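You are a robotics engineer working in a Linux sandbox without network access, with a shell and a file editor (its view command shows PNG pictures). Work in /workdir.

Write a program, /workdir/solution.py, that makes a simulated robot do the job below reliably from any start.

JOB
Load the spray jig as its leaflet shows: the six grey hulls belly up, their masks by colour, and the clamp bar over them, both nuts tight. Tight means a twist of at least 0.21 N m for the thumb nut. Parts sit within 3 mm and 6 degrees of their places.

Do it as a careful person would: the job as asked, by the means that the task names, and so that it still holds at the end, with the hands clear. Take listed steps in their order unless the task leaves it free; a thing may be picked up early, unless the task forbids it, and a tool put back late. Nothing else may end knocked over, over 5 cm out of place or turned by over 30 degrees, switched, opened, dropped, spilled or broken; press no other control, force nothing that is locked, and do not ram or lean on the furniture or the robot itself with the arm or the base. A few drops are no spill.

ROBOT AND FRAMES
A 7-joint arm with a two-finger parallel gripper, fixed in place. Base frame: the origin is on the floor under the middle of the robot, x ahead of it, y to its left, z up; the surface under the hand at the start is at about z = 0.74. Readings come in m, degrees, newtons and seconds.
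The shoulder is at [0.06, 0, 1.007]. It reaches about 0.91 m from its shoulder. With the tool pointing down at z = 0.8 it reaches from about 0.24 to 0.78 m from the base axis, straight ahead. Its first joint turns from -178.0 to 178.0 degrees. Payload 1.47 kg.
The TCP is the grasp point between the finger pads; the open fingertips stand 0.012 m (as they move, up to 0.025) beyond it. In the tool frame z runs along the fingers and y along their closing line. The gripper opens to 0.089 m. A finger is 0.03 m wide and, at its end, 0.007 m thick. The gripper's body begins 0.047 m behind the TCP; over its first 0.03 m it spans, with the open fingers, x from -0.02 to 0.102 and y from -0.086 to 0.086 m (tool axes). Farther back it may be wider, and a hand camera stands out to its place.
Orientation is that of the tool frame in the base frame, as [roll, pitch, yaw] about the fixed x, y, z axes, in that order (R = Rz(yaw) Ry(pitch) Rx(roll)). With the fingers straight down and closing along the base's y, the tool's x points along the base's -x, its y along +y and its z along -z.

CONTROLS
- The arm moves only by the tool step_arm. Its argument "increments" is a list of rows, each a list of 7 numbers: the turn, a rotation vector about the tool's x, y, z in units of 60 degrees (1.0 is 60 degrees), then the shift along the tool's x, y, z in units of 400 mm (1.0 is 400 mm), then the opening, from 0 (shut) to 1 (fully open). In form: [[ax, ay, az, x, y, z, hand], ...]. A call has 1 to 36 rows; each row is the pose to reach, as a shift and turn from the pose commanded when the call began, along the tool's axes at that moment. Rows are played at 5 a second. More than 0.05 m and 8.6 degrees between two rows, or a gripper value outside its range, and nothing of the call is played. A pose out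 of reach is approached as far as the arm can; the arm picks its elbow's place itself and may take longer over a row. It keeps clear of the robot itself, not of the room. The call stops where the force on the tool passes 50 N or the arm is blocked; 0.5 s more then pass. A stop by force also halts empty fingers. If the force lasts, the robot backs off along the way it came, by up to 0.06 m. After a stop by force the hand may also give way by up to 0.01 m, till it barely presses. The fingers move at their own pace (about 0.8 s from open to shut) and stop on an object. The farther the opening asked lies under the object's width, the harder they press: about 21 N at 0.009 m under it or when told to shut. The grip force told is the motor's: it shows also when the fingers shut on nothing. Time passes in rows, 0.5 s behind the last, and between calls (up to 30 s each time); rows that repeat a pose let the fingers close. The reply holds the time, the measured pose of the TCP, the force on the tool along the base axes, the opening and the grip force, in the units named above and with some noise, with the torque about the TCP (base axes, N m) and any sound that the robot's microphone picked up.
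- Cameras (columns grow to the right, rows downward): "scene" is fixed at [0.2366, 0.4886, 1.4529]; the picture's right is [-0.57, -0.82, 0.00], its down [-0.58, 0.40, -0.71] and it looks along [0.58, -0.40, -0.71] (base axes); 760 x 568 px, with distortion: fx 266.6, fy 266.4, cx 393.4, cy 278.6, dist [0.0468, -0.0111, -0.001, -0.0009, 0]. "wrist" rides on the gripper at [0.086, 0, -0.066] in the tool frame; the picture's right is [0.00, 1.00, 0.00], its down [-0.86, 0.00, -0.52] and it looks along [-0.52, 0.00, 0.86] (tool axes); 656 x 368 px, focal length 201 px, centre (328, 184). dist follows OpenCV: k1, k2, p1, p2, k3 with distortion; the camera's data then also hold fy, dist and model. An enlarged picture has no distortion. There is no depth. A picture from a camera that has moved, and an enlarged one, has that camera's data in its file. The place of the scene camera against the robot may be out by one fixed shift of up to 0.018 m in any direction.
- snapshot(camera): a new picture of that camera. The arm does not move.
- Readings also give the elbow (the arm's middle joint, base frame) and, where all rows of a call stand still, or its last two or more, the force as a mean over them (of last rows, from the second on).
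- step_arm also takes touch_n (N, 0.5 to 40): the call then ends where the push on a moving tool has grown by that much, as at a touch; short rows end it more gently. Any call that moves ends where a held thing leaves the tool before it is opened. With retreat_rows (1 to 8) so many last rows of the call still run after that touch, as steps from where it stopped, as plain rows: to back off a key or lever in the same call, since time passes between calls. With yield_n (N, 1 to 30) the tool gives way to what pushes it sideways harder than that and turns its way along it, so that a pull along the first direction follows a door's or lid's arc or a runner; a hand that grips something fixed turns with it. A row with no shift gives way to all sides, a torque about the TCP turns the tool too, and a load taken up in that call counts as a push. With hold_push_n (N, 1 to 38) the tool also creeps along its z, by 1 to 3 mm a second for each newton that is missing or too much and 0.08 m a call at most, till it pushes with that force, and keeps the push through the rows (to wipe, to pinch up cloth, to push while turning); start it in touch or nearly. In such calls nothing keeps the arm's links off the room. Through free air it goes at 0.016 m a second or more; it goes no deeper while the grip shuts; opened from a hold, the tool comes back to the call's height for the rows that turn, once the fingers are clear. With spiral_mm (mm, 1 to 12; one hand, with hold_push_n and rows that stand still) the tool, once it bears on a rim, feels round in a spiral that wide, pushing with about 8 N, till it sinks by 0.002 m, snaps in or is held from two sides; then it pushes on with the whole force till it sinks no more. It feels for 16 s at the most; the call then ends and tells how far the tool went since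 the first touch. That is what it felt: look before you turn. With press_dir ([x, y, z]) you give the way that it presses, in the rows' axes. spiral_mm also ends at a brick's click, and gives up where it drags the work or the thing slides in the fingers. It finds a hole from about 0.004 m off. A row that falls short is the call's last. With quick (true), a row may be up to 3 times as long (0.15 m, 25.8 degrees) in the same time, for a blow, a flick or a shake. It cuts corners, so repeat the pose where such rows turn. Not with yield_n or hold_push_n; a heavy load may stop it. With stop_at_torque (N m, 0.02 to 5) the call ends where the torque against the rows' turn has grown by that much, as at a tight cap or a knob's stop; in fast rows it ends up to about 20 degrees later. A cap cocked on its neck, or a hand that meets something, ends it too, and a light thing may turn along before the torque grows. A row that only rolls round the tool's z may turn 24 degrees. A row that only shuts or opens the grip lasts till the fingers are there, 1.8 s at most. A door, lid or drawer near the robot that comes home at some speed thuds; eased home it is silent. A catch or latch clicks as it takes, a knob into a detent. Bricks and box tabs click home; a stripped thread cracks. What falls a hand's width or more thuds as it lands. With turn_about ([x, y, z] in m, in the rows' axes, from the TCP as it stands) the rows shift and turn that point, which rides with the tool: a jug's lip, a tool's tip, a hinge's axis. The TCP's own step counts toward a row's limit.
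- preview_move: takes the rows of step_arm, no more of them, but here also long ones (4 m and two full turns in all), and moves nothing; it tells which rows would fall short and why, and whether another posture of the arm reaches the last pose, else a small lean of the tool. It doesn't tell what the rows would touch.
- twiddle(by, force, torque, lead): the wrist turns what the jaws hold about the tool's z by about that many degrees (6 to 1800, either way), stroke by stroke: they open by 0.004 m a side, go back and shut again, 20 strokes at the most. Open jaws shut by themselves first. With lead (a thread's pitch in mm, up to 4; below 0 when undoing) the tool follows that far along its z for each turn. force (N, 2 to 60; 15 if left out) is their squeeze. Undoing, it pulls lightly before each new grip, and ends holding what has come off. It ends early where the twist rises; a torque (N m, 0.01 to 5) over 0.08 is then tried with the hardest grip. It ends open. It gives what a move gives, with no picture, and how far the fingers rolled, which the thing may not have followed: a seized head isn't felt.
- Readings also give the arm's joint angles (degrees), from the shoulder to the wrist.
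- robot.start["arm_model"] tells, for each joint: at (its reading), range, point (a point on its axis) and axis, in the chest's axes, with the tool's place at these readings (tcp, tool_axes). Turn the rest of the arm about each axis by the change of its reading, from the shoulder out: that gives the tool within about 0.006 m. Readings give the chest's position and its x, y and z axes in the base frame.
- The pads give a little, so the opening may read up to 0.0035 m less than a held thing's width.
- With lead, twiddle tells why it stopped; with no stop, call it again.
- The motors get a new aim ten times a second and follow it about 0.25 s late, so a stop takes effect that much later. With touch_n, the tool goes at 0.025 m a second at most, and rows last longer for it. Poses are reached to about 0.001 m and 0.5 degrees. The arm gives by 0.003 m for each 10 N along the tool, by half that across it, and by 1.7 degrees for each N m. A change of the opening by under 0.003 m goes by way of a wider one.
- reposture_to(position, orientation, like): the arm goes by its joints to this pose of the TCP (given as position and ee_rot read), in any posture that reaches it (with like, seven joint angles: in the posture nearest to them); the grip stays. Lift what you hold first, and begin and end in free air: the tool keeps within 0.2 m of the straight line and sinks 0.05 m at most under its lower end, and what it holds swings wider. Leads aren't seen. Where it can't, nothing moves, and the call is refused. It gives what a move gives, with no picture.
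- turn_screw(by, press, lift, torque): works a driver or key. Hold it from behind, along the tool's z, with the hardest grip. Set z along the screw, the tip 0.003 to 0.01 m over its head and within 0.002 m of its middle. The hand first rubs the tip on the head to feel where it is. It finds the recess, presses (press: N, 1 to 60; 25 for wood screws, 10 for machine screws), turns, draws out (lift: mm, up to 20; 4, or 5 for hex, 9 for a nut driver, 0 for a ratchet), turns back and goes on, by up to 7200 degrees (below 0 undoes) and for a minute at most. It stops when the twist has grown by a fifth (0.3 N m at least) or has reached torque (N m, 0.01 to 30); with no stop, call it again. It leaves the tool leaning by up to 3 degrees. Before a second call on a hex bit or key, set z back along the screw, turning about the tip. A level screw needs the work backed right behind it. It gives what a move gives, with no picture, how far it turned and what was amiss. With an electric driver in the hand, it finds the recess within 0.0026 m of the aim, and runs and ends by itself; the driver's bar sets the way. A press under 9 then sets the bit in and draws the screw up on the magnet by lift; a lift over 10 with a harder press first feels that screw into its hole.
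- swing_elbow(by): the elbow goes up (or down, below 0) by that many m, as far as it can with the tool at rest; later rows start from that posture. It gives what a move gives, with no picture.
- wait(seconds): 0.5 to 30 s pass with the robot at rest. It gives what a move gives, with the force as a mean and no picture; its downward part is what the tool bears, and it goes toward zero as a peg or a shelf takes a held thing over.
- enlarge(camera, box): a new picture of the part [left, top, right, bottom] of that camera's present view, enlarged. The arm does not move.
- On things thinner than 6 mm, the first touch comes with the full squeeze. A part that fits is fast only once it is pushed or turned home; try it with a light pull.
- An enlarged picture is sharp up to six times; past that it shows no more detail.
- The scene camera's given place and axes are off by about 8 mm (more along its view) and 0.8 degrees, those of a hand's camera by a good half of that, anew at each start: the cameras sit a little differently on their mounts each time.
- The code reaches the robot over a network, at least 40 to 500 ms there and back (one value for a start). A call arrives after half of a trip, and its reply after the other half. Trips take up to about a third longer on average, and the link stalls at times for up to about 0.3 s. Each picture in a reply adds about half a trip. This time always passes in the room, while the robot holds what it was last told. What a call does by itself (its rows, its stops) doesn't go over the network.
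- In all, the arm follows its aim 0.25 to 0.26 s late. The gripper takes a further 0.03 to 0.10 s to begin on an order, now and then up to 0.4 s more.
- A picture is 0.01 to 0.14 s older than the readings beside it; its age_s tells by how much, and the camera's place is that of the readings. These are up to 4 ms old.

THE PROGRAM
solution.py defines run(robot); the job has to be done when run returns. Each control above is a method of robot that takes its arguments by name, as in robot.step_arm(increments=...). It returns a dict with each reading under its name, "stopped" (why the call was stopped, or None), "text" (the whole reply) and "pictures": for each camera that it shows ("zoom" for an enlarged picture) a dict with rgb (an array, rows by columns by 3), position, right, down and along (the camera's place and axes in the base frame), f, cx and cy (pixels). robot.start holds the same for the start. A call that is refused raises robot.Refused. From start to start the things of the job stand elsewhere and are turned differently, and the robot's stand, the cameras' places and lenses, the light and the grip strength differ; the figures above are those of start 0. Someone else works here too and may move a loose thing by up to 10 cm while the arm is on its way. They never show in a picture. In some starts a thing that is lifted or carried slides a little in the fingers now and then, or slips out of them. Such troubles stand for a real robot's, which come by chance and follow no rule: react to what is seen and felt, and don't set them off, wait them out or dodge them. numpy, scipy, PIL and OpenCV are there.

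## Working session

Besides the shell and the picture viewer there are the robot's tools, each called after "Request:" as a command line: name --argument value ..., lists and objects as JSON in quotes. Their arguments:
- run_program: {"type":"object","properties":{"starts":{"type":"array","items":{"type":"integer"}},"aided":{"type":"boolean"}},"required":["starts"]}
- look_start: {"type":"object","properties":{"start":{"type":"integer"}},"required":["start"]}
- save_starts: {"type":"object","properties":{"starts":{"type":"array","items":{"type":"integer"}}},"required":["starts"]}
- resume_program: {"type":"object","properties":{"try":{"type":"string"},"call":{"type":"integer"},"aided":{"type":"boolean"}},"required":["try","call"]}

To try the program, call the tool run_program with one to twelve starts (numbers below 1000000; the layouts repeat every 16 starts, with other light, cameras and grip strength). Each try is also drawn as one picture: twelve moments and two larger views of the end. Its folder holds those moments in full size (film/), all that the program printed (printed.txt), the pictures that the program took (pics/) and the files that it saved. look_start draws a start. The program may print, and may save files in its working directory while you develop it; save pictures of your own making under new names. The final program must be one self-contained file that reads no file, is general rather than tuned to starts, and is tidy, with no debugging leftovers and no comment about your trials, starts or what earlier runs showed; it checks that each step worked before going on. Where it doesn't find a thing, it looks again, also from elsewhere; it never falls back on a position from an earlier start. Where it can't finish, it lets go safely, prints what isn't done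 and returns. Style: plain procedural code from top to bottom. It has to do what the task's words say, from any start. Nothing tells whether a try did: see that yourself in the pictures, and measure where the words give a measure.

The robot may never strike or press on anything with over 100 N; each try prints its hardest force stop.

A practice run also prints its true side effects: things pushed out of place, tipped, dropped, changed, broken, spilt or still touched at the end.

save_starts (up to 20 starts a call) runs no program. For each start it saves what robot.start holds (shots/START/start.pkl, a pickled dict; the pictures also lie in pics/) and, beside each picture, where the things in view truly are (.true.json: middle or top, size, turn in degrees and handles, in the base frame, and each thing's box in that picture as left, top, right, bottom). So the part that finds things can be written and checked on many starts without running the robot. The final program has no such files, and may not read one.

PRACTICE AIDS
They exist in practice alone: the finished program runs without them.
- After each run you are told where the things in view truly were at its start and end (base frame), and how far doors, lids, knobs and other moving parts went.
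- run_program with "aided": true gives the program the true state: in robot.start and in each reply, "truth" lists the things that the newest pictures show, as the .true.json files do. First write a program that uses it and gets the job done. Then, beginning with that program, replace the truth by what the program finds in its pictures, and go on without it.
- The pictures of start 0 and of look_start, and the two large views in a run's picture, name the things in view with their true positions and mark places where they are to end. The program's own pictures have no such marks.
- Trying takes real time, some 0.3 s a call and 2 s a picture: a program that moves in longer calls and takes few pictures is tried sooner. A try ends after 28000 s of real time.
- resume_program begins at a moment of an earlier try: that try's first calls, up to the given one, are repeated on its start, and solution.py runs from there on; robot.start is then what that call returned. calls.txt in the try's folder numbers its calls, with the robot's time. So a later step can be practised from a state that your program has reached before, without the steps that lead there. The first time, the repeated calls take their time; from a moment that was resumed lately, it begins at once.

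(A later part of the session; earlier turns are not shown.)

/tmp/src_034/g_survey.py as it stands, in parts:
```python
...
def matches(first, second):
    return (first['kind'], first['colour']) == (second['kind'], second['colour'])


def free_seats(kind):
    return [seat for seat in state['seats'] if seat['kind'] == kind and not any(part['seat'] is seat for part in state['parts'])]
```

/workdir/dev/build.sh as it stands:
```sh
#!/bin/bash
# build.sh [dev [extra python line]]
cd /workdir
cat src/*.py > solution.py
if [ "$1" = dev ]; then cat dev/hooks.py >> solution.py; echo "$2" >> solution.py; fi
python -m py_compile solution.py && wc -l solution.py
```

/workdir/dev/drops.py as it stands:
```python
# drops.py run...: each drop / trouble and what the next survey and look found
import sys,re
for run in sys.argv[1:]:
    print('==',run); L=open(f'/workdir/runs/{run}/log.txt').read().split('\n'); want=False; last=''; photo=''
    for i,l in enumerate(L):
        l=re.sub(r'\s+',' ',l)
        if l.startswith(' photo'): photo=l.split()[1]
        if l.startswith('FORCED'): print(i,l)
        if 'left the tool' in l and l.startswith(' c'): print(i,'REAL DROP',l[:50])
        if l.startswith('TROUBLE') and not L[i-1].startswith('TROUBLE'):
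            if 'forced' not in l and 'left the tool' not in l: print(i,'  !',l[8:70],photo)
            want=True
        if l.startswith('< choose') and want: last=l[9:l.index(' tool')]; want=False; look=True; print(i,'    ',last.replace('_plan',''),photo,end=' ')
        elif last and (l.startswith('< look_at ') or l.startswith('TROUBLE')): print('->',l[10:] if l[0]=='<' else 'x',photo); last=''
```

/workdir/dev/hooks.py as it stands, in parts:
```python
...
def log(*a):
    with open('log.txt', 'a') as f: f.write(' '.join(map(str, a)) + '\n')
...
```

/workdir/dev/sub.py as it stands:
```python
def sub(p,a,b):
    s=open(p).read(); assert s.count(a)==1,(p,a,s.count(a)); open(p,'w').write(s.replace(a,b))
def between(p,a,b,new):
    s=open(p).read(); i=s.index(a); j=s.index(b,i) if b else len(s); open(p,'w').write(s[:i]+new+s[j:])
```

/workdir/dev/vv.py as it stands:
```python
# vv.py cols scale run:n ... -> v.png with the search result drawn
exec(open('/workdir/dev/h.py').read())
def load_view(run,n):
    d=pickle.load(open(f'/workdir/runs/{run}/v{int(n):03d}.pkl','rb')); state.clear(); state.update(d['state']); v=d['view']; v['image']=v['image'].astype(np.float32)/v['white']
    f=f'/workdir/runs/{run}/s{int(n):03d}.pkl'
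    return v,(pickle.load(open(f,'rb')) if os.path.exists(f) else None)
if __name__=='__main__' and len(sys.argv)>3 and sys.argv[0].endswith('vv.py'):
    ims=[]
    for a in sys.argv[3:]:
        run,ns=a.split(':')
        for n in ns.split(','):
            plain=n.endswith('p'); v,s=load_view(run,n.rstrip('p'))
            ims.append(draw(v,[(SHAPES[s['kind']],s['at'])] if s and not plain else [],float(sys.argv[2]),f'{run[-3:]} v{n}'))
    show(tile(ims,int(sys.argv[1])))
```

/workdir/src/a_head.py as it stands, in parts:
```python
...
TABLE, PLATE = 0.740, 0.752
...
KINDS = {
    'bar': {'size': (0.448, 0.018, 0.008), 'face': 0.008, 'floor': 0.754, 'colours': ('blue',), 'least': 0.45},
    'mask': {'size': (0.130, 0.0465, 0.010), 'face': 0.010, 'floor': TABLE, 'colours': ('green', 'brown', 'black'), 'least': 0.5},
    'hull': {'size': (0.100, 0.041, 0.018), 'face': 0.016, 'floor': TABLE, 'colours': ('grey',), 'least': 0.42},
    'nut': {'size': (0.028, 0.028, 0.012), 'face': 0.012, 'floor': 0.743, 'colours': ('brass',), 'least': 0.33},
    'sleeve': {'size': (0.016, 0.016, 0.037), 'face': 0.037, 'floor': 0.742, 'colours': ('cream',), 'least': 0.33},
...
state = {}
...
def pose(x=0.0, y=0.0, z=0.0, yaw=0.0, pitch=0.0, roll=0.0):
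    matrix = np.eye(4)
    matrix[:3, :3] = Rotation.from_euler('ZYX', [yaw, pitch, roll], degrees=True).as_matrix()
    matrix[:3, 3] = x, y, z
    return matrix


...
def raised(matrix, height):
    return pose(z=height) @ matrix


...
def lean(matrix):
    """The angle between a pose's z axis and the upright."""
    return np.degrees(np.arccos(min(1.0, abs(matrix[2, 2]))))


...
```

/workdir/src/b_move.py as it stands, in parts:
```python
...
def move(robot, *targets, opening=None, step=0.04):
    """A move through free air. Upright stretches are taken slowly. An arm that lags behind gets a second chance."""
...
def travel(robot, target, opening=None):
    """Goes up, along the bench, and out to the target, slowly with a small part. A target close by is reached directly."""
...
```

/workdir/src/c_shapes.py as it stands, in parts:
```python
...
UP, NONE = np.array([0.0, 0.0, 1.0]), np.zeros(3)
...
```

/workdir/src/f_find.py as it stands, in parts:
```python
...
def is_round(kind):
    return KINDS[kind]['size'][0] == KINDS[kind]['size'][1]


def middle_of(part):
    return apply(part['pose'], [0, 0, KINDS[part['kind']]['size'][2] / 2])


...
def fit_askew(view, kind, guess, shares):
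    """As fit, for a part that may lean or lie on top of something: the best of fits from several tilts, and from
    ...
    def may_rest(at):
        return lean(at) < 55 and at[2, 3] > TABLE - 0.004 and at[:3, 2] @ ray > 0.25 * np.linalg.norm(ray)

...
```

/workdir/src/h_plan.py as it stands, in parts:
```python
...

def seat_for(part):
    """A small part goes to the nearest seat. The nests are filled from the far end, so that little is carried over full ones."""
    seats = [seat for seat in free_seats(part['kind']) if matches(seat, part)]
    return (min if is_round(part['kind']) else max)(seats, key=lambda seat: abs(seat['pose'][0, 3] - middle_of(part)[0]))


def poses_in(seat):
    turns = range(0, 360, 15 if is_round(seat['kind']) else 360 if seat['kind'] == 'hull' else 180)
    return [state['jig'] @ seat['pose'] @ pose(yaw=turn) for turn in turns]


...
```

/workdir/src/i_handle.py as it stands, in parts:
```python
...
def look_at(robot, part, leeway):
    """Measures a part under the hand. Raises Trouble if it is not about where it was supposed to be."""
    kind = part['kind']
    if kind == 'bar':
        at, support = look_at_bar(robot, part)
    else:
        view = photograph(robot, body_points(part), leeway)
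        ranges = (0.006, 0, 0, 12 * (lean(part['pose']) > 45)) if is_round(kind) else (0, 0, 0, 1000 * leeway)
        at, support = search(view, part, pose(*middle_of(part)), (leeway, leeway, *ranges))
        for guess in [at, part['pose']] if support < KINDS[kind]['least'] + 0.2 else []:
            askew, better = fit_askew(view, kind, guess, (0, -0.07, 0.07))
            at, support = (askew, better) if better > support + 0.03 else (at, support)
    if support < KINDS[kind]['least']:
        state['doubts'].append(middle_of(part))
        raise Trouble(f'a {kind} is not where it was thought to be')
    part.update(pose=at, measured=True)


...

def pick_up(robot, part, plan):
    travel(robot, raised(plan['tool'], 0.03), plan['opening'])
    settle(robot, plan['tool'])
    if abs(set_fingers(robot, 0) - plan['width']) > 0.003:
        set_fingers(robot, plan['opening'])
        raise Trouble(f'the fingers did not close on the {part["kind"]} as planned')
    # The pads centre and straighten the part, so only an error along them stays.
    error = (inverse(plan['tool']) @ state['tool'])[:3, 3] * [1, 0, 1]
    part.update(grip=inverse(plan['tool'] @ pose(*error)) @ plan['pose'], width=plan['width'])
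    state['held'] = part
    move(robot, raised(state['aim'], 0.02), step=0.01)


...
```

Request:
run_program --starts '[308,309,315,313,307,314]'

```text
start 308: the program ran to its end; ended at 863 s after 360 calls; force stops 0; side effects: none; picture: runs/037_start308/film.png
truly, at the start (base frame, m): spray jig middle [0.433, 0.377, 0.775], turned -45.0 degrees; primed hull middle [0.07, 0.529, 0.749], turned -62.0 degrees; primed hull middle [0.139, 0.573, 0.749], turned -46.0 degrees; primed hull middle [0.191, 0.608, 0.749], turned -44.0 degrees; primed hull middle [0.232, 0.658, 0.749], turned -40.0 degrees; primed hull middle [0.259, 0.737, 0.749], turned -46.0 degrees; primed hull middle [0.317, 0.787, 0.749], turned -64.0 degrees; spray mask middle [0.668, 0.131, 0.754], turned -47.0 degrees; spray mask middle [0.531, 0.047, 0.754], turned -49.0 degrees; spray mask middle [0.612, 0.085, 0.754], turned -42.0 degrees; spray mask middle [0.791, 0.221, 0.754], turned -35.0 degrees; spray mask middle [0.826, 0.292, 0.754], turned -45.0 degrees; spray mask middle [0.722, 0.17, 0.754], turned -47.0 degrees; clamp bar middle [0.356, 0.299, 0.758], turned -45.0 degrees; spacer sleeve middle [0.284, 0.592, 0.758], turned 35.0 degrees; thick washer middle [0.3, 0.279, 0.755], turned 135.0 degrees
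truly, at the end (base frame, m): spray jig middle [0.433, 0.377, 0.775], turned -45.0 degrees; primed hull middle [0.411, 0.4, 0.761], turned 45.0 degrees; primed hull middle [0.457, 0.355, 0.761], turned 45.0 degrees; primed hull middle [0.547, 0.265, 0.761], turned 45.0 degrees; primed hull middle [0.502, 0.31, 0.761], turned 45.0 degrees; primed hull middle [0.321, 0.491, 0.761], turned 45.0 degrees; primed hull middle [0.366, 0.445, 0.761], turned 45.0 degrees; spray mask middle [0.321, 0.49, 0.775], turned 45.0 degrees; spray mask middle [0.456, 0.354, 0.775], turned 45.0 degrees; spray mask middle [0.547, 0.264, 0.775], turned -135.0 degrees; spray mask middle [0.366, 0.445, 0.775], turned 45.0 degrees; spray mask middle [0.501, 0.309, 0.775], turned -135.0 degrees; spray mask middle [0.411, 0.4, 0.775], turned 45.0 degrees; clamp bar middle [0.356, 0.299, 0.758], turned -45.0 degrees; spacer sleeve middle [0.284, 0.592, 0.758], turned 35.0 degrees; thick washer middle [0.3, 0.279, 0.755], turned 135.0 degrees
Setback: a move was cut short: forced drop of hull.
Setback: a move was cut short: forced drop of hull.
Setback: a move was cut short: forced drop of hull.
Setback: a move was cut short: forced drop of mask.
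Setback: a move was cut short: forced drop of mask.
The jig is loaded and both nuts are tight.

start 309: the program ran to its end; ended at 809 s after 297 calls; force stops 0; side effects: none; picture: runs/037_start309/film.png
truly, at the start (base frame, m): spray jig middle [0.363, 0.377, 0.775], turned -45.0 degrees; primed hull middle [0.002, 0.505, 0.749], turned -42.0 degrees; primed hull middle [0.026, 0.568, 0.749], turned -45.0 degrees; primed hull middle [0.098, 0.581, 0.749], turned -44.0 degrees; primed hull middle [0.179, 0.635, 0.749], turned -21.0 degrees; primed hull middle [0.22, 0.71, 0.749], turned -48.0 degrees; primed hull middle [0.282, 0.75, 0.749], turned -44.0 degrees; spray mask middle [0.598, 0.131, 0.754], turned -47.0 degrees; spray mask middle [0.452, 0.048, 0.754], turned -43.0 degrees; spray mask middle [0.582, 0.011, 0.754], turned -46.0 degrees; spray mask middle [0.687, 0.237, 0.754], turned -41.0 degrees; spray mask middle [0.75, 0.295, 0.754], turned -39.0 degrees; spray mask middle [0.647, 0.18, 0.754], turned -45.0 degrees; clamp bar middle [0.265, 0.309, 0.758], turned -46.0 degrees; spacer sleeve middle [0.059, 0.666, 0.758], turned -43.0 degrees; thick washer middle [0.209, 0.289, 0.755], turned 134.0 degrees
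truly, at the end (base frame, m): spray jig middle [0.363, 0.377, 0.775], turned -45.0 degrees; primed hull middle [0.385, 0.355, 0.761], turned 45.0 degrees; primed hull middle [0.251, 0.491, 0.761], turned 45.0 degrees; primed hull middle [0.476, 0.264, 0.761], turned 45.0 degrees; primed hull middle [0.429, 0.308, 0.761], turned 45.0 degrees; primed hull middle [0.212, 0.472, 0.775], turned -29.0 degrees; primed hull middle [0.282, 0.75, 0.749], turned -44.0 degrees; spray mask middle [0.598, 0.131, 0.754], turned -47.0 degrees; spray mask middle [0.452, 0.048, 0.754], turned -43.0 degrees; spray mask middle [0.582, 0.011, 0.754], turned -46.0 degrees; spray mask middle [0.687, 0.237, 0.754], turned -41.0 degrees; spray mask middle [0.75, 0.295, 0.754], turned -39.0 degrees; spray mask middle [0.647, 0.18, 0.754], turned -45.0 degrees; clamp bar middle [0.265, 0.309, 0.758], turned -46.0 degrees; spacer sleeve middle [0.059, 0.666, 0.758], turned -43.0 degrees; thick washer middle [0.209, 0.289, 0.755], turned 134.0 degrees
Setback: a move was cut short: forced drop of hull.
Setback: a move was cut short: forced drop of hull.
Setback: a move was cut short: forced drop of hull.
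Setback: a move was cut short: forced drop of hull.
Setback: a hull is not where it was thought to be.
Setback: a move was cut short: forced drop of hull.
Setback: the fingers did not close on the hull as planned.
Setback: no hull can be reached.
Setback: a hull is not where it was thought to be.
Not done: 2 x hull not in place, 6 x mask not in place, 2 x sleeve not in place, 1 x bar not in place, 2 x washer not in place, 2 x nut not in place.

start 315: the program ran to its end; ended at 1035 s after 431 calls; force stops 0; side effects: none; picture: runs/037_start315/film.png
truly, at the start (base frame, m): spray jig middle [0.423, -0.09, 0.775], turned -90.0 degrees; primed hull middle [0.252, 0.272, 0.749], turned 58.0 degrees; primed hull middle [0.332, 0.259, 0.749], turned -90.0 degrees; primed hull middle [0.402, 0.289, 0.749], turned -87.0 degrees; primed hull middle [0.468, 0.257, 0.749], turned -92.0 degrees; primed hull middle [0.56, 0.229, 0.749], turned -93.0 degrees; primed hull middle [0.64, 0.217, 0.749], turned -94.0 degrees; spray mask middle [0.417, -0.413, 0.754], turned -90.0 degrees; spray mask middle [0.271, -0.461, 0.754], turned -82.0 degrees; spray mask middle [0.345, -0.43, 0.754], turned -88.0 degrees; spray mask middle [0.528, -0.358, 0.754], turned 176.0 degrees; spray mask middle [0.625, -0.47, 0.754], turned -98.0 degrees; spray mask middle [0.546, -0.469, 0.754], turned 84.0 degrees; clamp bar middle [0.319, -0.117, 0.758], turned -90.0 degrees; spacer sleeve middle [0.428, 0.178, 0.758], turned 149.0 degrees; thick washer middle [0.265, -0.092, 0.755], turned 90.0 degrees
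truly, at the end (base frame, m): spray jig middle [0.423, -0.09, 0.775], turned -90.0 degrees; primed hull middle [0.424, 0.006, 0.761], turned 0.0 degrees; primed hull middle [0.423, -0.122, 0.761], turned 0.0 degrees; primed hull middle [0.423, -0.25, 0.761], turned 0.0 degrees; primed hull middle [0.424, -0.186, 0.761], turned 0.0 degrees; primed hull middle [0.424, -0.058, 0.761], turned 0.0 degrees; primed hull middle [0.423, 0.07, 0.761], turned 0.0 degrees; spray mask middle [0.423, 0.07, 0.775], turned 0.0 degrees; spray mask middle [0.424, -0.122, 0.775], turned 0.0 degrees; spray mask middle [0.423, -0.058, 0.775], turned 180.0 degrees; spray mask middle [0.424, 0.006, 0.775], turned 0.0 degrees; spray mask middle [0.423, -0.186, 0.775], turned 0.0 degrees; spray mask middle [0.424, -0.25, 0.775], turned 0.0 degrees; clamp bar middle [0.319, -0.117, 0.758], turned -90.0 degrees; spacer sleeve middle [0.428, 0.178, 0.758], turned 149.0 degrees; thick washer middle [0.265, -0.092, 0.755], turned 90.0 degrees
Setback: a move was cut short: forced drop of hull.
Setback: a move was cut short: forced drop of hull.
Setback: a move was cut short: forced drop of hull.
Setback: something is in the way of the hand.
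Setback: a move was cut short: forced drop of mask.
Setback: a move was cut short: forced drop of mask.
Setback: a move was cut short: forced drop of mask.
The jig is loaded and both nuts are tight.

start 313: the program ran to its end; ended at 624 s after 297 calls; force stops 0; side effects: none; picture: runs/037_start313/film.png
truly, at the start (base frame, m): spray jig middle [0.363, 0.377, 0.775], turned -45.0 degrees; primed hull middle [-0.022, 0.52, 0.749], turned -37.0 degrees; primed hull middle [0.091, 0.534, 0.749], turned -55.0 degrees; primed hull middle [0.151, 0.583, 0.749], turned -43.0 degrees; primed hull middle [0.173, 0.66, 0.749], turned -43.0 degrees; primed hull middle [0.206, 0.729, 0.749], turned -47.0 degrees; primed hull middle [0.275, 0.757, 0.749], turned -49.0 degrees; spray mask middle [0.608, 0.121, 0.754], turned -46.0 degrees; spray mask middle [0.49, 0.019, 0.754], turned 130.0 degrees; spray mask middle [0.614, 0.017, 0.754], turned 137.0 degrees; spray mask middle [0.696, 0.242, 0.754], turned -41.0 degrees; spray mask middle [0.802, 0.238, 0.754], turned -41.0 degrees; spray mask middle [0.639, 0.191, 0.754], turned -38.0 degrees; clamp bar middle [0.279, 0.296, 0.758], turned -44.0 degrees; spacer sleeve middle [0.071, 0.431, 0.758], turned -19.0 degrees; thick washer middle [0.223, 0.274, 0.755], turned 136.0 degrees
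truly, at the end (base frame, m): spray jig middle [0.363, 0.377, 0.775], turned -45.0 degrees; primed hull middle [0.339, 0.399, 0.761], turned 45.0 degrees; primed hull middle [0.385, 0.354, 0.761], turned 45.0 degrees; primed hull middle [0.476, 0.264, 0.761], turned 45.0 degrees; primed hull middle [0.431, 0.309, 0.761], turned 45.0 degrees; primed hull middle [0.295, 0.445, 0.761], turned 45.0 degrees; primed hull middle [0.25, 0.491, 0.761], turned 45.0 degrees; spray mask middle [0.25, 0.491, 0.775], turned 45.0 degrees; spray mask middle [0.386, 0.354, 0.775], turned -135.0 degrees; spray mask middle [0.476, 0.264, 0.775], turned -135.0 degrees; spray mask middle [0.295, 0.445, 0.775], turned 45.0 degrees; spray mask middle [0.431, 0.309, 0.775], turned -135.0 degrees; spray mask middle [0.34, 0.4, 0.775], turned 45.0 degrees; clamp bar middle [0.279, 0.296, 0.758], turned -44.0 degrees; spacer sleeve middle [0.071, 0.431, 0.758], turned -19.0 degrees; thick washer middle [0.223, 0.274, 0.755], turned 136.0 degrees
Setback: a move was cut short: forced drop of mask.
Setback: a move was cut short: forced drop of mask.
The jig is loaded and both nuts are tight.

start 307: the program ran to its end; ended at 1400 s after 564 calls; force stops 0; side effects: none; picture: runs/037_start307/film.png
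truly, at the start (base frame, m): spray jig middle [0.433, 0.306, 0.775], turned -45.0 degrees; primed hull middle [0.112, 0.401, 0.749], turned -35.0 degrees; primed hull middle [0.162, 0.478, 0.749], turned -48.0 degrees; primed hull middle [0.166, 0.561, 0.749], turned -48.0 degrees; primed hull middle [0.268, 0.571, 0.749], turned -43.0 degrees; primed hull middle [0.29, 0.636, 0.749], turned -46.0 degrees; primed hull middle [0.365, 0.676, 0.749], turned 169.0 degrees; spray mask middle [0.671, 0.05, 0.754], turned -41.0 degrees; spray mask middle [0.527, -0.042, 0.754], turned -54.0 degrees; spray mask middle [0.598, 0.008, 0.754], turned 139.0 degrees; spray mask middle [0.767, 0.159, 0.754], turned -46.0 degrees; spray mask middle [0.83, 0.197, 0.754], turned -39.0 degrees; spray mask middle [0.731, 0.094, 0.754], turned -42.0 degrees; clamp bar middle [0.356, 0.228, 0.758], turned -45.0 degrees; spacer sleeve middle [0.057, 0.478, 0.758], turned -134.0 degrees; thick washer middle [0.3, 0.208, 0.755], turned 135.0 degrees
truly, at the end (base frame, m): spray jig middle [0.433, 0.306, 0.775], turned -45.0 degrees; primed hull middle [0.32, 0.419, 0.761], turned 45.0 degrees; primed hull middle [0.501, 0.239, 0.761], turned 45.0 degrees; primed hull middle [0.546, 0.193, 0.761], turned 45.0 degrees; primed hull middle [0.457, 0.284, 0.761], turned 45.0 degrees; primed hull middle [0.41, 0.329, 0.761], turned 45.0 degrees; primed hull middle [0.365, 0.374, 0.761], turned 45.0 degrees; spray mask middle [0.32, 0.42, 0.775], turned 45.0 degrees; spray mask middle [0.456, 0.284, 0.775], turned 45.0 degrees; spray mask middle [0.547, 0.193, 0.775], turned -135.0 degrees; spray mask middle [0.365, 0.374, 0.775], turned 45.0 degrees; spray mask middle [0.501, 0.238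, 0.775], turned -135.0 degrees; spray mask middle [0.411, 0.329, 0.775], turned 45.0 degrees; clamp bar middle [0.356, 0.228, 0.758], turned -45.0 degrees; spacer sleeve middle [0.057, 0.478, 0.758], turned -134.0 degrees; thick washer middle [0.3, 0.208, 0.755], turned 135.0 degrees
Setback: something is in the way of the hand.
Setback: a move was cut short: forced drop of hull.
Setback: a move was cut short: forced drop of hull.
Setback: a move was cut short: forced drop of hull.
Setback: a move was cut short: forced drop of hull.
Setback: a move was cut short: forced drop of hull.
Setback: a move was cut short: forced drop of hull.
Setback: a move was cut short: forced drop of hull.
Setback: a move was cut short: forced drop of hull.
Setback: a move was cut short: forced drop of hull.
Setback: a move was cut short: stopped in row 14: the held thing left the tool; the commanded pose is now the measured one.
Setback: a move was cut short: forced drop of mask.
The jig is loaded and both nuts are tight.

start 314: the program ran to its end; ended at 1177 s after 444 calls; force stops 0; side effects: none; picture: runs/037_start314/film.png
truly, at the start (base frame, m): spray jig middle [0.363, 0.377, 0.775], turned -45.0 degrees; primed hull middle [0.027, 0.451, 0.749], turned 124.0 degrees; primed hull middle [0.033, 0.566, 0.749], turned -30.0 degrees; primed hull middle [0.133, 0.584, 0.749], turned -28.0 degrees; primed hull middle [0.194, 0.64, 0.749], turned -47.0 degrees; primed hull middle [0.219, 0.707, 0.749], turned -46.0 degrees; primed hull middle [0.296, 0.745, 0.749], turned -32.0 degrees; spray mask middle [0.598, 0.131, 0.754], turned -47.0 degrees; spray mask middle [0.477, 0.02, 0.754], turned -46.0 degrees; spray mask middle [0.525, 0.082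, 0.754], turned -47.0 degrees; spray mask middle [0.69, 0.239, 0.754], turned -48.0 degrees; spray mask middle [0.739, 0.299, 0.754], turned -46.0 degrees; spray mask middle [0.655, 0.179, 0.754], turned -47.0 degrees; clamp bar middle [0.278, 0.315, 0.758], turned -46.0 degrees; spacer sleeve middle [0.068, 0.484, 0.758], turned -58.0 degrees; thick washer middle [0.222, 0.295, 0.755], turned 134.0 degrees
truly, at the end (base frame, m): spray jig middle [0.363, 0.377, 0.775], turned -45.0 degrees; primed hull middle [0.386, 0.355, 0.761], turned 45.0 degrees; primed hull middle [0.432, 0.31, 0.761], turned 45.0 degrees; primed hull middle [0.25, 0.491, 0.761], turned 45.0 degrees; primed hull middle [0.477, 0.265, 0.761], turned 45.0 degrees; primed hull middle [0.295, 0.445, 0.761], turned 45.0 degrees; primed hull middle [0.341, 0.4, 0.761], turned 45.0 degrees; spray mask middle [0.25, 0.49, 0.775], turned 45.0 degrees; spray mask middle [0.386, 0.355, 0.775], turned 45.0 degrees; spray mask middle [0.476, 0.264, 0.775], turned 45.0 degrees; spray mask middle [0.295, 0.445, 0.775], turned 45.0 degrees; spray mask middle [0.43, 0.309, 0.775], turned 45.0 degrees; spray mask middle [0.34, 0.4, 0.775], turned 45.0 degrees; clamp bar middle [0.278, 0.315, 0.758], turned -46.0 degrees; spacer sleeve middle [0.068, 0.484, 0.758], turned -58.0 degrees; thick washer middle [0.222, 0.295, 0.755], turned 134.0 degrees
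Setback: a move was cut short: forced drop of hull.
Setback: something is in the way of the hand.
Setback: a move was cut short: forced drop of hull.
Setback: a move was cut short: forced drop of hull.
Setback: a move was cut short: forced drop of mask.
Setback: a move was cut short: forced drop of mask.
Setback: a move was cut short: forced drop of mask.
Setback: a move was cut short: forced drop of mask.
The jig is loaded and both nuts are tight.
```

```bash
cd /workdir; python dev/drops.py 037_start309 | cut -c1-170; for s in 307 314 315; do echo == $s; grep -B9 -m1 "TROUBLE.*in the way" runs/037_start$s/log.txt | grep -v photo | cut -c1-175; done
```

```text
== 037_start309
108 FORCED DROP hull row 27 at [ 96. -0.5 851.2]
156      seating hull grey [ 94.7 -2.5 753.7] y90.0 l1.0 v022 -> hull [ 95.8 -1. 752.1] y89.8 l0.8 v023
176 FORCED DROP hull row 24 at [ 32.2 -2.8 851.1]
224      seating hull grey [ 27.2 -2.7 760.2] y76.7 l17.1 v030 -> hull [ 25.1 -0.5 755.4] y76.7 l7.3 v031
295 FORCED DROP hull row 15 at [-358.9 -68.9 862.2]
343      seating hull grey [-358.2 -63.7 740.1] y44.3 l0.0 v043 -> hull [-358.3 -63.9 739.8] y44.2 l0.1 v044
356 FORCED DROP hull row 14 at [-140.7 -35. 851. ]
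404      looking hull grey [134.9 25.6 750.3] y2.3 l6.4 v050 409   ! look_at a hull is not where it was thought to be v051
-> x v051
453      regrasping hull grey [-162.3 -32. 768.3] y32.0 l19.7 v057 -> hull [-162. -31.1 766.7] y26.8 l18.0 v058
467 FORCED DROP hull row 0 at [-162.8 -42.3 841. ]
515      seating hull grey [-224.3 33.9 789.6] y-82.9 l29.0 v064 -> hull [-239.1 37.8 823.2] y-97.8 l22.3 v065
526   ! pick_up the fingers did not close on the hull as planned v065
570      seating hull grey [-181.7 -42.3 747.5] y16.2 l6.0 v071 -> hull [-172.6 -36.6 766.4] y16.3 l18.7 v072
602   ! choose no hull can be reached v074
646      seating hull grey [-213.3 -21.6 752.7] y92.1 l19.6 v080 651   ! look_at a hull is not where it was thought to be v081
-> x v081
== 307
< choose seating_plan hull grey [-369.1   -8.3  740.1] y-3.4 l0.0 tool [-369.1   -8.3  769.1] y-3.4 l0.0 hy-3 open 54
  c35 t81 step 31 [-370.4   -9.8  813.2] hy-3.3 l0.2 F[ 0.3  0.8 -0.2] Tz0.03 w54.0/0 q[ 82  30  -3 103   2  47 127] m0.50,47,127  
> look_at t81
  search v013 hull s0.72 [-368.1   -8.3  740.3] y-3.3 l1.1 moved [1.  0.1 0.3 0.  1.1 0. ]
< look_at hull [-368.1   -8.3  740.3] y-3.3 l1.1
> pick_up t81
  c37 t83 step 2 [-367.4   -9.1  799.2] hy-3.3 l0.9 F[0.4 0.  0.3] Tz-0.01 w54.0/0 q[ 81  31  -2 104   3  45 125] m0.49,44,126  
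  c38 t85 step 6 [-367.3   -9.3  775.9] hy-3.3 l0.9 F[-1.   0.   1.3] Tz-0.02 w54.0/0 q[ 81  33  -2 105   3  42 125] m0.49,41,126 touch stopped in row 6: the force on the tool
TROUBLE pick_up something is in the way of the hand
== 314
< choose seating_plan hull grey [157.4 -29.4 755.1] y14.7 l9.7 tool [156.3 -23.8 784.8] y13.9 l10.8 hy15 open 54
  c62 t185 step 16 [156.5 -23.8 828.9] hy14.5 l10.9 F[ 0.1  0.5 -0.3] Tz0.03 w53.9/0 q[ 64  22 -34 116  14  58  53] m0.45,56,63  
> look_at t185
  search v020 hull s0.74 [158.4 -28.6 755.2] y14.8 l9.5 moved [ 1.2  0.5  0.2  0.2 -0.  -0. ]
< look_at hull [158.4 -28.6 755.2] y14.8 l9.5
> pick_up t185
  c64 t188 step 2 [148.1 -24.8 815.4] hy14.5 l10.9 F[-0.2 -0.2 -0.2] Tz0.03 w53.9/0 q[ 65  23 -34 117  14  56  53] m0.44,54,64  
  c65 t190 step 6 [148.4 -25.2 793.6] hy14.5 l11.0 F[-0.5  0.5  1.1] Tz0.03 w53.9/0 q[ 63  25 -32 118  16  53  52] m0.44,51,64 touch stopped in row 6: the force on the tool ch
TROUBLE pick_up something is in the way of the hand
== 315
< choose seating_plan hull grey [-154.8  -34.9  755.5] y179.6 l11.3 tool [-135.   -28.1  786.1] y-179.4 l11.9 hy180 open 54
  c179 t457 step 17 [-134.8  -28.   830.5] hy179.8 l12.0 F[-0.3  0.3 -0.1] Tz-0.01 w54.1/0 q[-30  -4  38 144   0  51 -82] m0.32,51,-79  
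> look_at t457
  search v045 hull s0.65 [-156.   -35.   755.6] y179.6 l10.7 moved [ 1.2  0.1  0.  -0.5  0.8 -0.1]
< look_at hull [-156.   -35.   755.6] y179.6 l10.7
> pick_up t457
  c181 t460 step 2 [-155.4  -28.8  814.2] hy179.8 l10.7 F[-0.2  0.4  0.4] Tz0.02 w54.1/0 q[-28  -2  39 145   4  47 -83] m0.32,46,-82  
  c182 t462 step 7 [-156.2  -29.3  790.9] hy179.8 l11.1 F[-2.8  0.8  1.6] Tz0.01 w54.9/2 q[-28   3  38 146   0  43 -80] m0.31,42,-82 touch stopped in row 7: the force on the t
TROUBLE pick_up something is in the way of the hand
```

```bash
cd /workdir; grep -A62 -m1 "TROUBLE.*in the way" runs/037_start307/log.txt | grep -E "hull|sleeve" | cut -c1-150; grep -A22 -m1 "< survey" runs/037_start307/log.txt | grep -E "hull|sleeve"; python dev/vv.py 3 0.66 037_start307:13 037_start309:50,58,64p,65,72,74,80p,81
```

```text
      hull grey s0.43 [-294.7 -159.1  740.1] y10.3 l0.0 
      hull grey s0.40 [-313.4  -69.4  740.1] y-2.9 l0.0 
      hull grey s0.39 [-334.8  131.8  740.1] y-1.1 l0.0 
      hull grey s0.37 [-309.8  212.4  740.1] y-145.9 l0.0 
      hull grey s0.37 [-303.8   70.5  740. ] y2.4 l0.0 
      hull grey s0.26 [-383.7   19.3  740.1] y-5.3 l0.0 
      sleeve cream s0.45 [241.8 100.  739.5] y-0.0 l0.0 
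      sleeve cream s0.40 [-387.  -144.3  740.3] y-0.0 l0.0 
< choose seating_plan hull grey [-383.7   19.3  740.1] y-5.3 l0.0 tool [-383.7   19.3  769.1] y-5.3 l0.0 hy-5 open 54
  search v020 hull s0.74 [-382.7   19.3  740.4] y-5.4 l1.1 moved [ 1.   0.1  0.3  0.2  1.1 -0.1]
< look_at hull [-382.7   19.3  740.4] y-5.4 l1.1
  search v021 hull s0.74 [160.8   0.1 768.8] y89.7 l1.1 moved [-0.7 -0.1 -0.7 -0.2 -1.  -0. ]
      hull grey s0.45 [-294.7 -159.3  740.1] y10.4 l0.0 
      hull grey s0.39 [-334.7  131.6  740.1] y-1.1 l0.0 
      hull grey s0.39 [-313.4  -69.6  740. ] y-2.9 l0.0 
      hull grey s0.36 [-309.6  212.3  740.1] y-146.0 l0.0 
      hull grey s0.35 [-303.8   70.4  740. ] y2.3 l0.0 
      hull grey s0.29 [-369.1   -8.3  740.1] y-3.4 l0.0 
      sleeve cream s0.42 [241.6 100.  738.8] y-0.0 l0.0 
      sleeve cream s0.39 [-387.4 -145.3  738.8] y-0.0 l0.0 
< choose seating_plan hull grey [-369.1   -8.3  740.1] y-3.4 l0.0 tool [-369.1   -8.3  769.1] y-3.4 l0.0 hy-3 open 54
```

View /workdir/v.png

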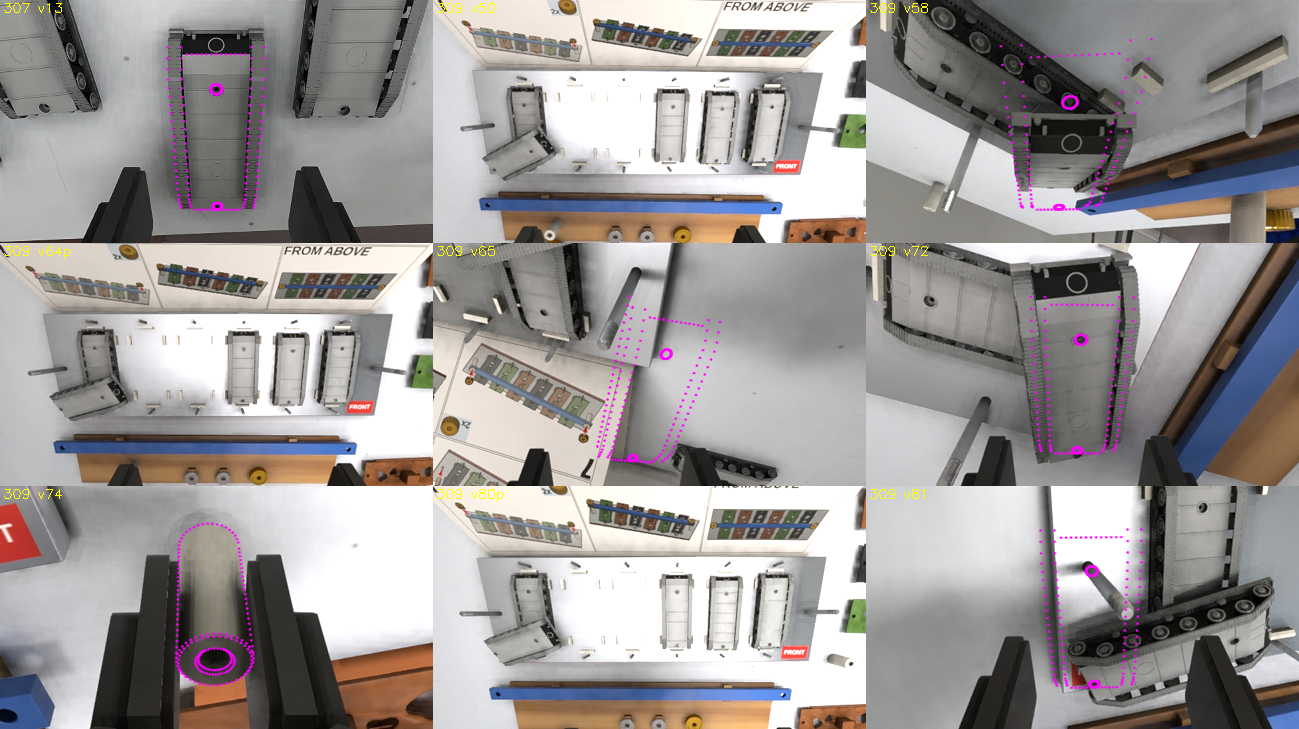

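```bash
cd /workdir; cat > /tmp/e.py <<'E'
exec(open('/workdir/dev/sub.py').read())
between('src/h_plan.py','def seat_for','def poses_in','''def seat_for(part):
    """A small part goes to the nearest seat. The nests are filled from the far end, so that little is carried over full ones."""
    seats = [seat for seat in free_seats(part['kind']) if matches(seat, part)]
    if is_round(part['kind']):
        return min(seats, key=lambda seat: abs(seat['pose'][0, 3] - middle_of(part)[0]))
    side = sum(middle_of(other)[0] for other in state['parts'] if other['kind'] == part['kind'] and other['seat'] is None)
    return min(seats, key=lambda seat: side * seat['pose'][0, 3])


''')
sub('src/i_handle.py','''def pick_up(robot, part, plan):
    travel(robot, raised(plan['tool'], 0.03), plan['opening'])
''','''def pick_up(robot, part, plan):
    """Grips a part and lifts it. The fingers come and go as nearly upright as they can within their own planes."""
    up = UP - plan['tool'][2, 1] * plan['tool'][:3, 1]
    travel(robot, pose(*0.03 * up) @ plan['tool'], plan['opening'])
''')
sub('src/i_handle.py','''    move(robot, raised(state['aim'], 0.02), step=0.01)
''','''    move(robot, pose(*0.02 * up) @ state['aim'], step=0.01)
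''')
sub('src/f_find.py','''lean(at) < 55 and at[2, 3] > TABLE - 0.004 and''','''lean(at) < 55 and TABLE - 0.004 < at[2, 3] < 0.795 and''')
E
python /tmp/e.py; cat > dev/t36.py <<'E'
# replay the close looks at hulls and masks that needed the askew fit
exec(open('/workdir/dev/vv.py').read())
import re
for f in sorted(glob.glob('/workdir/runs/03[4567]_*/log.txt')):
    run=f.split('/')[-2]; L=open(f).read().split('\n')
    for i,l in enumerate(L):
        m=re.match(r'  search v(\d+) (hull|mask) s([\d.]+)',l)
        if m and L[i-2].startswith('> look_at') and float(m[3])<KINDS[m[2]]['least']+0.2:
            v,s=load_view(run,m[1]); kind=m[2]; at,support=s['at'],float(m[3])
            for guess in [at,s['prior']]:
                a,b=fit_askew(v,kind,guess,(0,-0.07,0.07)); at,support=(a,b) if b>support+0.03 else (at,support)
            nxt=next((x for x in L[i+1:i+40] if x.startswith(('TROUBLE','> put_in','> set_aside','< put_in','> drag','< choose'))),'')
            if support>float(m[3]) or nxt.startswith('TROUBLE'): print(run,m[1],kind,m[3],'-> %.2f'%support,np.round(at[:3,3]*1000),'l%.0f'%lean(at),nxt[:50])
E
python dev/t36.py
```

```text
034_start304 036 mask 0.42 -> 0.42 [ 316. -166.  741.] l0 TROUBLE look_at a mask is not where it was thought
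034_start308 046 mask 0.39 -> 0.80 [334.   5. 754.] l36 TROUBLE look_at a mask is not where it was thought
034_start308 053 mask 0.24 -> 0.78 [334.   5. 754.] l37 TROUBLE look_at a mask is not where it was thought
034_start308 060 mask 0.49 -> 0.78 [334.   5. 754.] l36 TROUBLE pick_up the fingers did not close on the m
034_start308 067 mask 0.52 -> 0.52 [340.  -8. 740.] l1 TROUBLE pick_up something is in the way of the han
034_start308 074 mask 0.51 -> 0.58 [341.  -8. 766.] l29 TROUBLE pick_up something is in the way of the han
034_start308 081 mask 0.39 -> 0.39 [340.  -8. 740.] l1 TROUBLE look_at a mask is not where it was thought
034_start311 067 mask 0.02 -> 0.33 [336. 213. 765.] l6 TROUBLE look_at a mask is not where it was thought
035_start304 038 hull 0.52 -> 0.79 [-110.    2.  755.] l9 > put_in_place t429
035_start305 070 mask 0.18 -> 0.32 [207.  -5. 737.] l26 TROUBLE look_at a mask is not where it was thought
035_start305 077 mask 0.37 -> 0.59 [207. -18. 761.] l41 TROUBLE pick_up something is in the way of the han
035_start305 091 mask 0.20 -> 0.46 [210. -38. 776.] l28 TROUBLE look_at a mask is not where it was thought
035_start308 070 hull 0.34 -> 0.46 [-261.   25.  752.] l51 TROUBLE choose no hull can be reached
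035_start308 084 hull 0.34 -> 0.46 [-252.   24.  756.] l35 TROUBLE choose no hull can be reached
035_start308 091 hull 0.36 -> 0.43 [-251.   14.  741.] l16 < choose regrasping_plan sleeve cream [-267.9   48
035_start309 064 mask 0.31 -> 0.56 [290. -39. 752.] l49 TROUBLE pick_up the fingers did not close on the m
035_start309 081 mask 0.40 -> 0.61 [290. -40. 751.] l50 TROUBLE pick_up the fingers did not close on the m
035_start309 089 mask 0.57 -> 0.57 [291. -41. 750.] l39 TROUBLE pick_up the fingers did not close on the m
035_start309 102 mask 0.44 -> 0.56 [-204.    9.  751.] l2 < choose seating_plan mask black [292.3 -42.5 747.
035_start309 103 mask 0.48 -> 0.54 [290. -40. 751.] l50 TROUBLE pick_up the fingers did not close on the m
035_start309 110 mask 0.25 -> 0.46 [304. -50. 743.] l0 TROUBLE look_at a mask is not where it was thought
035_start309 117 mask 0.40 -> 0.59 [-203.   10.  749.] l9 TROUBLE pick_up the fingers did not close on the m
035_start310 029 hull 0.38 -> 0.62 [-266.   -5.  747.] l8 > put_in_place t255
035_start310 102 mask 0.35 -> 0.55 [-111.   -2.  762.] l26 > put_in_place t952
035_start310 109 mask 0.37 -> 0.58 [-112.   -0.  767.] l26 > put_in_place t1030
035_start310 116 mask 0.20 -> 0.57 [-205.    9.  749.] l6 TROUBLE choose no mask can be reached
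035_start315 025 hull 0.39 -> 0.45 [-274.  -27.  749.] l49 < choose regrasping_plan sleeve cream [-269.1    9
035_start315 047 hull 0.40 -> 0.40 [-242.  -26.  773.] l16 TROUBLE look_at a hull is not where it was thought
035_start315 054 hull 0.18 -> 0.41 [-240.    6.  794.] l28 TROUBLE look_at a hull is not where it was thought
036_start305 035 hull 0.02 -> 0.16 [-272.   -9.  748.] l37 TROUBLE look_at a hull is not where it was thought
036_start305 054 hull 0.47 -> 0.67 [-99. -25. 763.] l12 > set_aside t672
036_start308 013 hull 0.32 -> 0.43 [-356.   -2.  740.] l4 > put_in_place t97
036_start308 035 hull 0.56 -> 0.74 [ 29.  -7. 757.] l2 > put_in_place t356
036_start309 023 hull 0.51 -> 0.64 [ 45. -32. 755.] l9 < choose regrasping_plan bar blue [ -21.2 -116.8  
036_start311 034 hull 0.48 -> 0.64 [-282.  -37.  741.] l2 > put_in_place t348
036_start311 116 mask 0.02 -> 0.29 [339. 220. 762.] l23 TROUBLE look_at a mask is not where it was thought
036_start313 020 hull 0.48 -> 0.68 [159. -20. 755.] l9 < choose seating_plan hull grey [158.6 -20.3 755.5
036_start313 028 hull 0.55 -> 0.69 [ 10. -28. 755.] l7 < choose regrasping_plan bar blue [  -2.  -116.   
037_start307 112 mask 0.56 -> 0.81 [184. -32. 763.] l16 > put_in_place t1162
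037_start309 031 hull 0.50 -> 0.71 [ 25.  -1. 755.] l7 > put_in_place t270
037_start309 051 hull 0.34 -> 0.40 [119.  30. 743.] l31 TROUBLE look_at a hull is not where it was thought
037_start309 058 hull 0.26 -> 0.59 [-162.  -31.  767.] l18 > set_aside t559
037_start309 065 hull 0.16 -> 0.24 [-235.   38.  795.] l22 TROUBLE pick_up the fingers did not close on the h
037_start309 072 hull 0.32 -> 0.65 [-173.  -37.  766.] l19 < choose regrasping_plan sleeve cream [-137.9 -152
037_start309 081 hull 0.33 -> 0.40 [-208.  -28.  771.] l50 TROUBLE look_at a hull is not where it was thought
037_start314 027 hull 0.52 -> 0.80 [159. -29. 755.] l9 > put_in_place t278
037_start314 077 mask 0.61 -> 0.81 [161. -28. 763.] l20 > put_in_place t836
037_start315 028 hull 0.57 -> 0.62 [-27. -25. 764.] l9 > put_in_place t268
037_start315 052 hull 0.53 -> 0.66 [-157.  -35.  756.] l9 > put_in_place t539
037_start315 069 mask 0.57 -> 0.73 [276. -30. 742.] l2 > put_in_place t709
```

```bash
cd /workdir; sed -e "s/03\[4567\]_\*/0[23]*_*/" -e "s/(hull|mask)/(nut|washer|sleeve)/" dev/t36.py > dev/t37.py; sed -i 's/            v,s=load_view(run,m\[1\]);/            if int(run[:3])<24: continue\n            v,s=load_view(run,m[1]);/' dev/t37.py; timeout 550 python dev/t37.py | cut -c1-130
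```

```text
027_start130 110 nut 0.25 -> 0.58 [ -82. -174.  746.] l20 > set_aside t1113
027_start133 082 nut 0.30 -> 0.58 [-143. -187.  744.] l16 < choose seating_plan nut brass [  63.5 -164.4  74
027_start134 074 washer 0.66 -> 0.70 [211.   2. 797.] l0 < put_in_place seated 16
027_start134 099 nut 0.36 -> 0.61 [  97. -185.  744.] l17 > set_aside t1103
028_start136 086 nut 0.33 -> 0.64 [ 105. -182.  746.] l23 < choose regrasping_plan nut brass [-113.3 -172.7 
028_start138 078 washer 0.63 -> 0.66 [-212.    0.  797.] l0 < put_in_place seated 16
028_start140 098 nut 0.49 -> 0.49 [  81. -193.  741.] l0 TROUBLE pick_up the fingers did not close on the n
034_start306 101 nut 0.27 -> 0.59 [ -78. -183.  745.] l20 > set_aside t1200
034_start311 103 nut 0.20 -> 0.20 [-153. -177.  749.] l5 TROUBLE look_at a nut is not where it was thought 
034_start311 127 nut 0.26 -> 0.52 [-153. -180.  747.] l25 > set_aside t1338
034_start312 079 nut 0.30 -> 0.65 [ 105. -181.  746.] l23 < choose regrasping_plan nut brass [-113.3 -172.7 
034_start315 099 nut 0.28 -> 0.49 [ -57. -174.  746.] l24 > set_aside t1117
```

```bash
cd /workdir; cat > /tmp/e.py <<'E'
exec(open('/workdir/dev/sub.py').read())
sub('src/i_handle.py','''            at, support = (askew, better) if better > support + 0.03 else (at, support)
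''','''            if better > max(support + 0.03, KINDS[kind]['least'] + 0.05):
                at, support = askew, better
''')
E
python /tmp/e.py; dev/build.sh dev "DEV['stages']=('sleeve','bar','washer','nut'); DEV['screw']=False; DEV['drop']={'sleeve':.4,'bar':.4,'washer':.45,'nut':.45}"
```

```text
1568 solution.py
```

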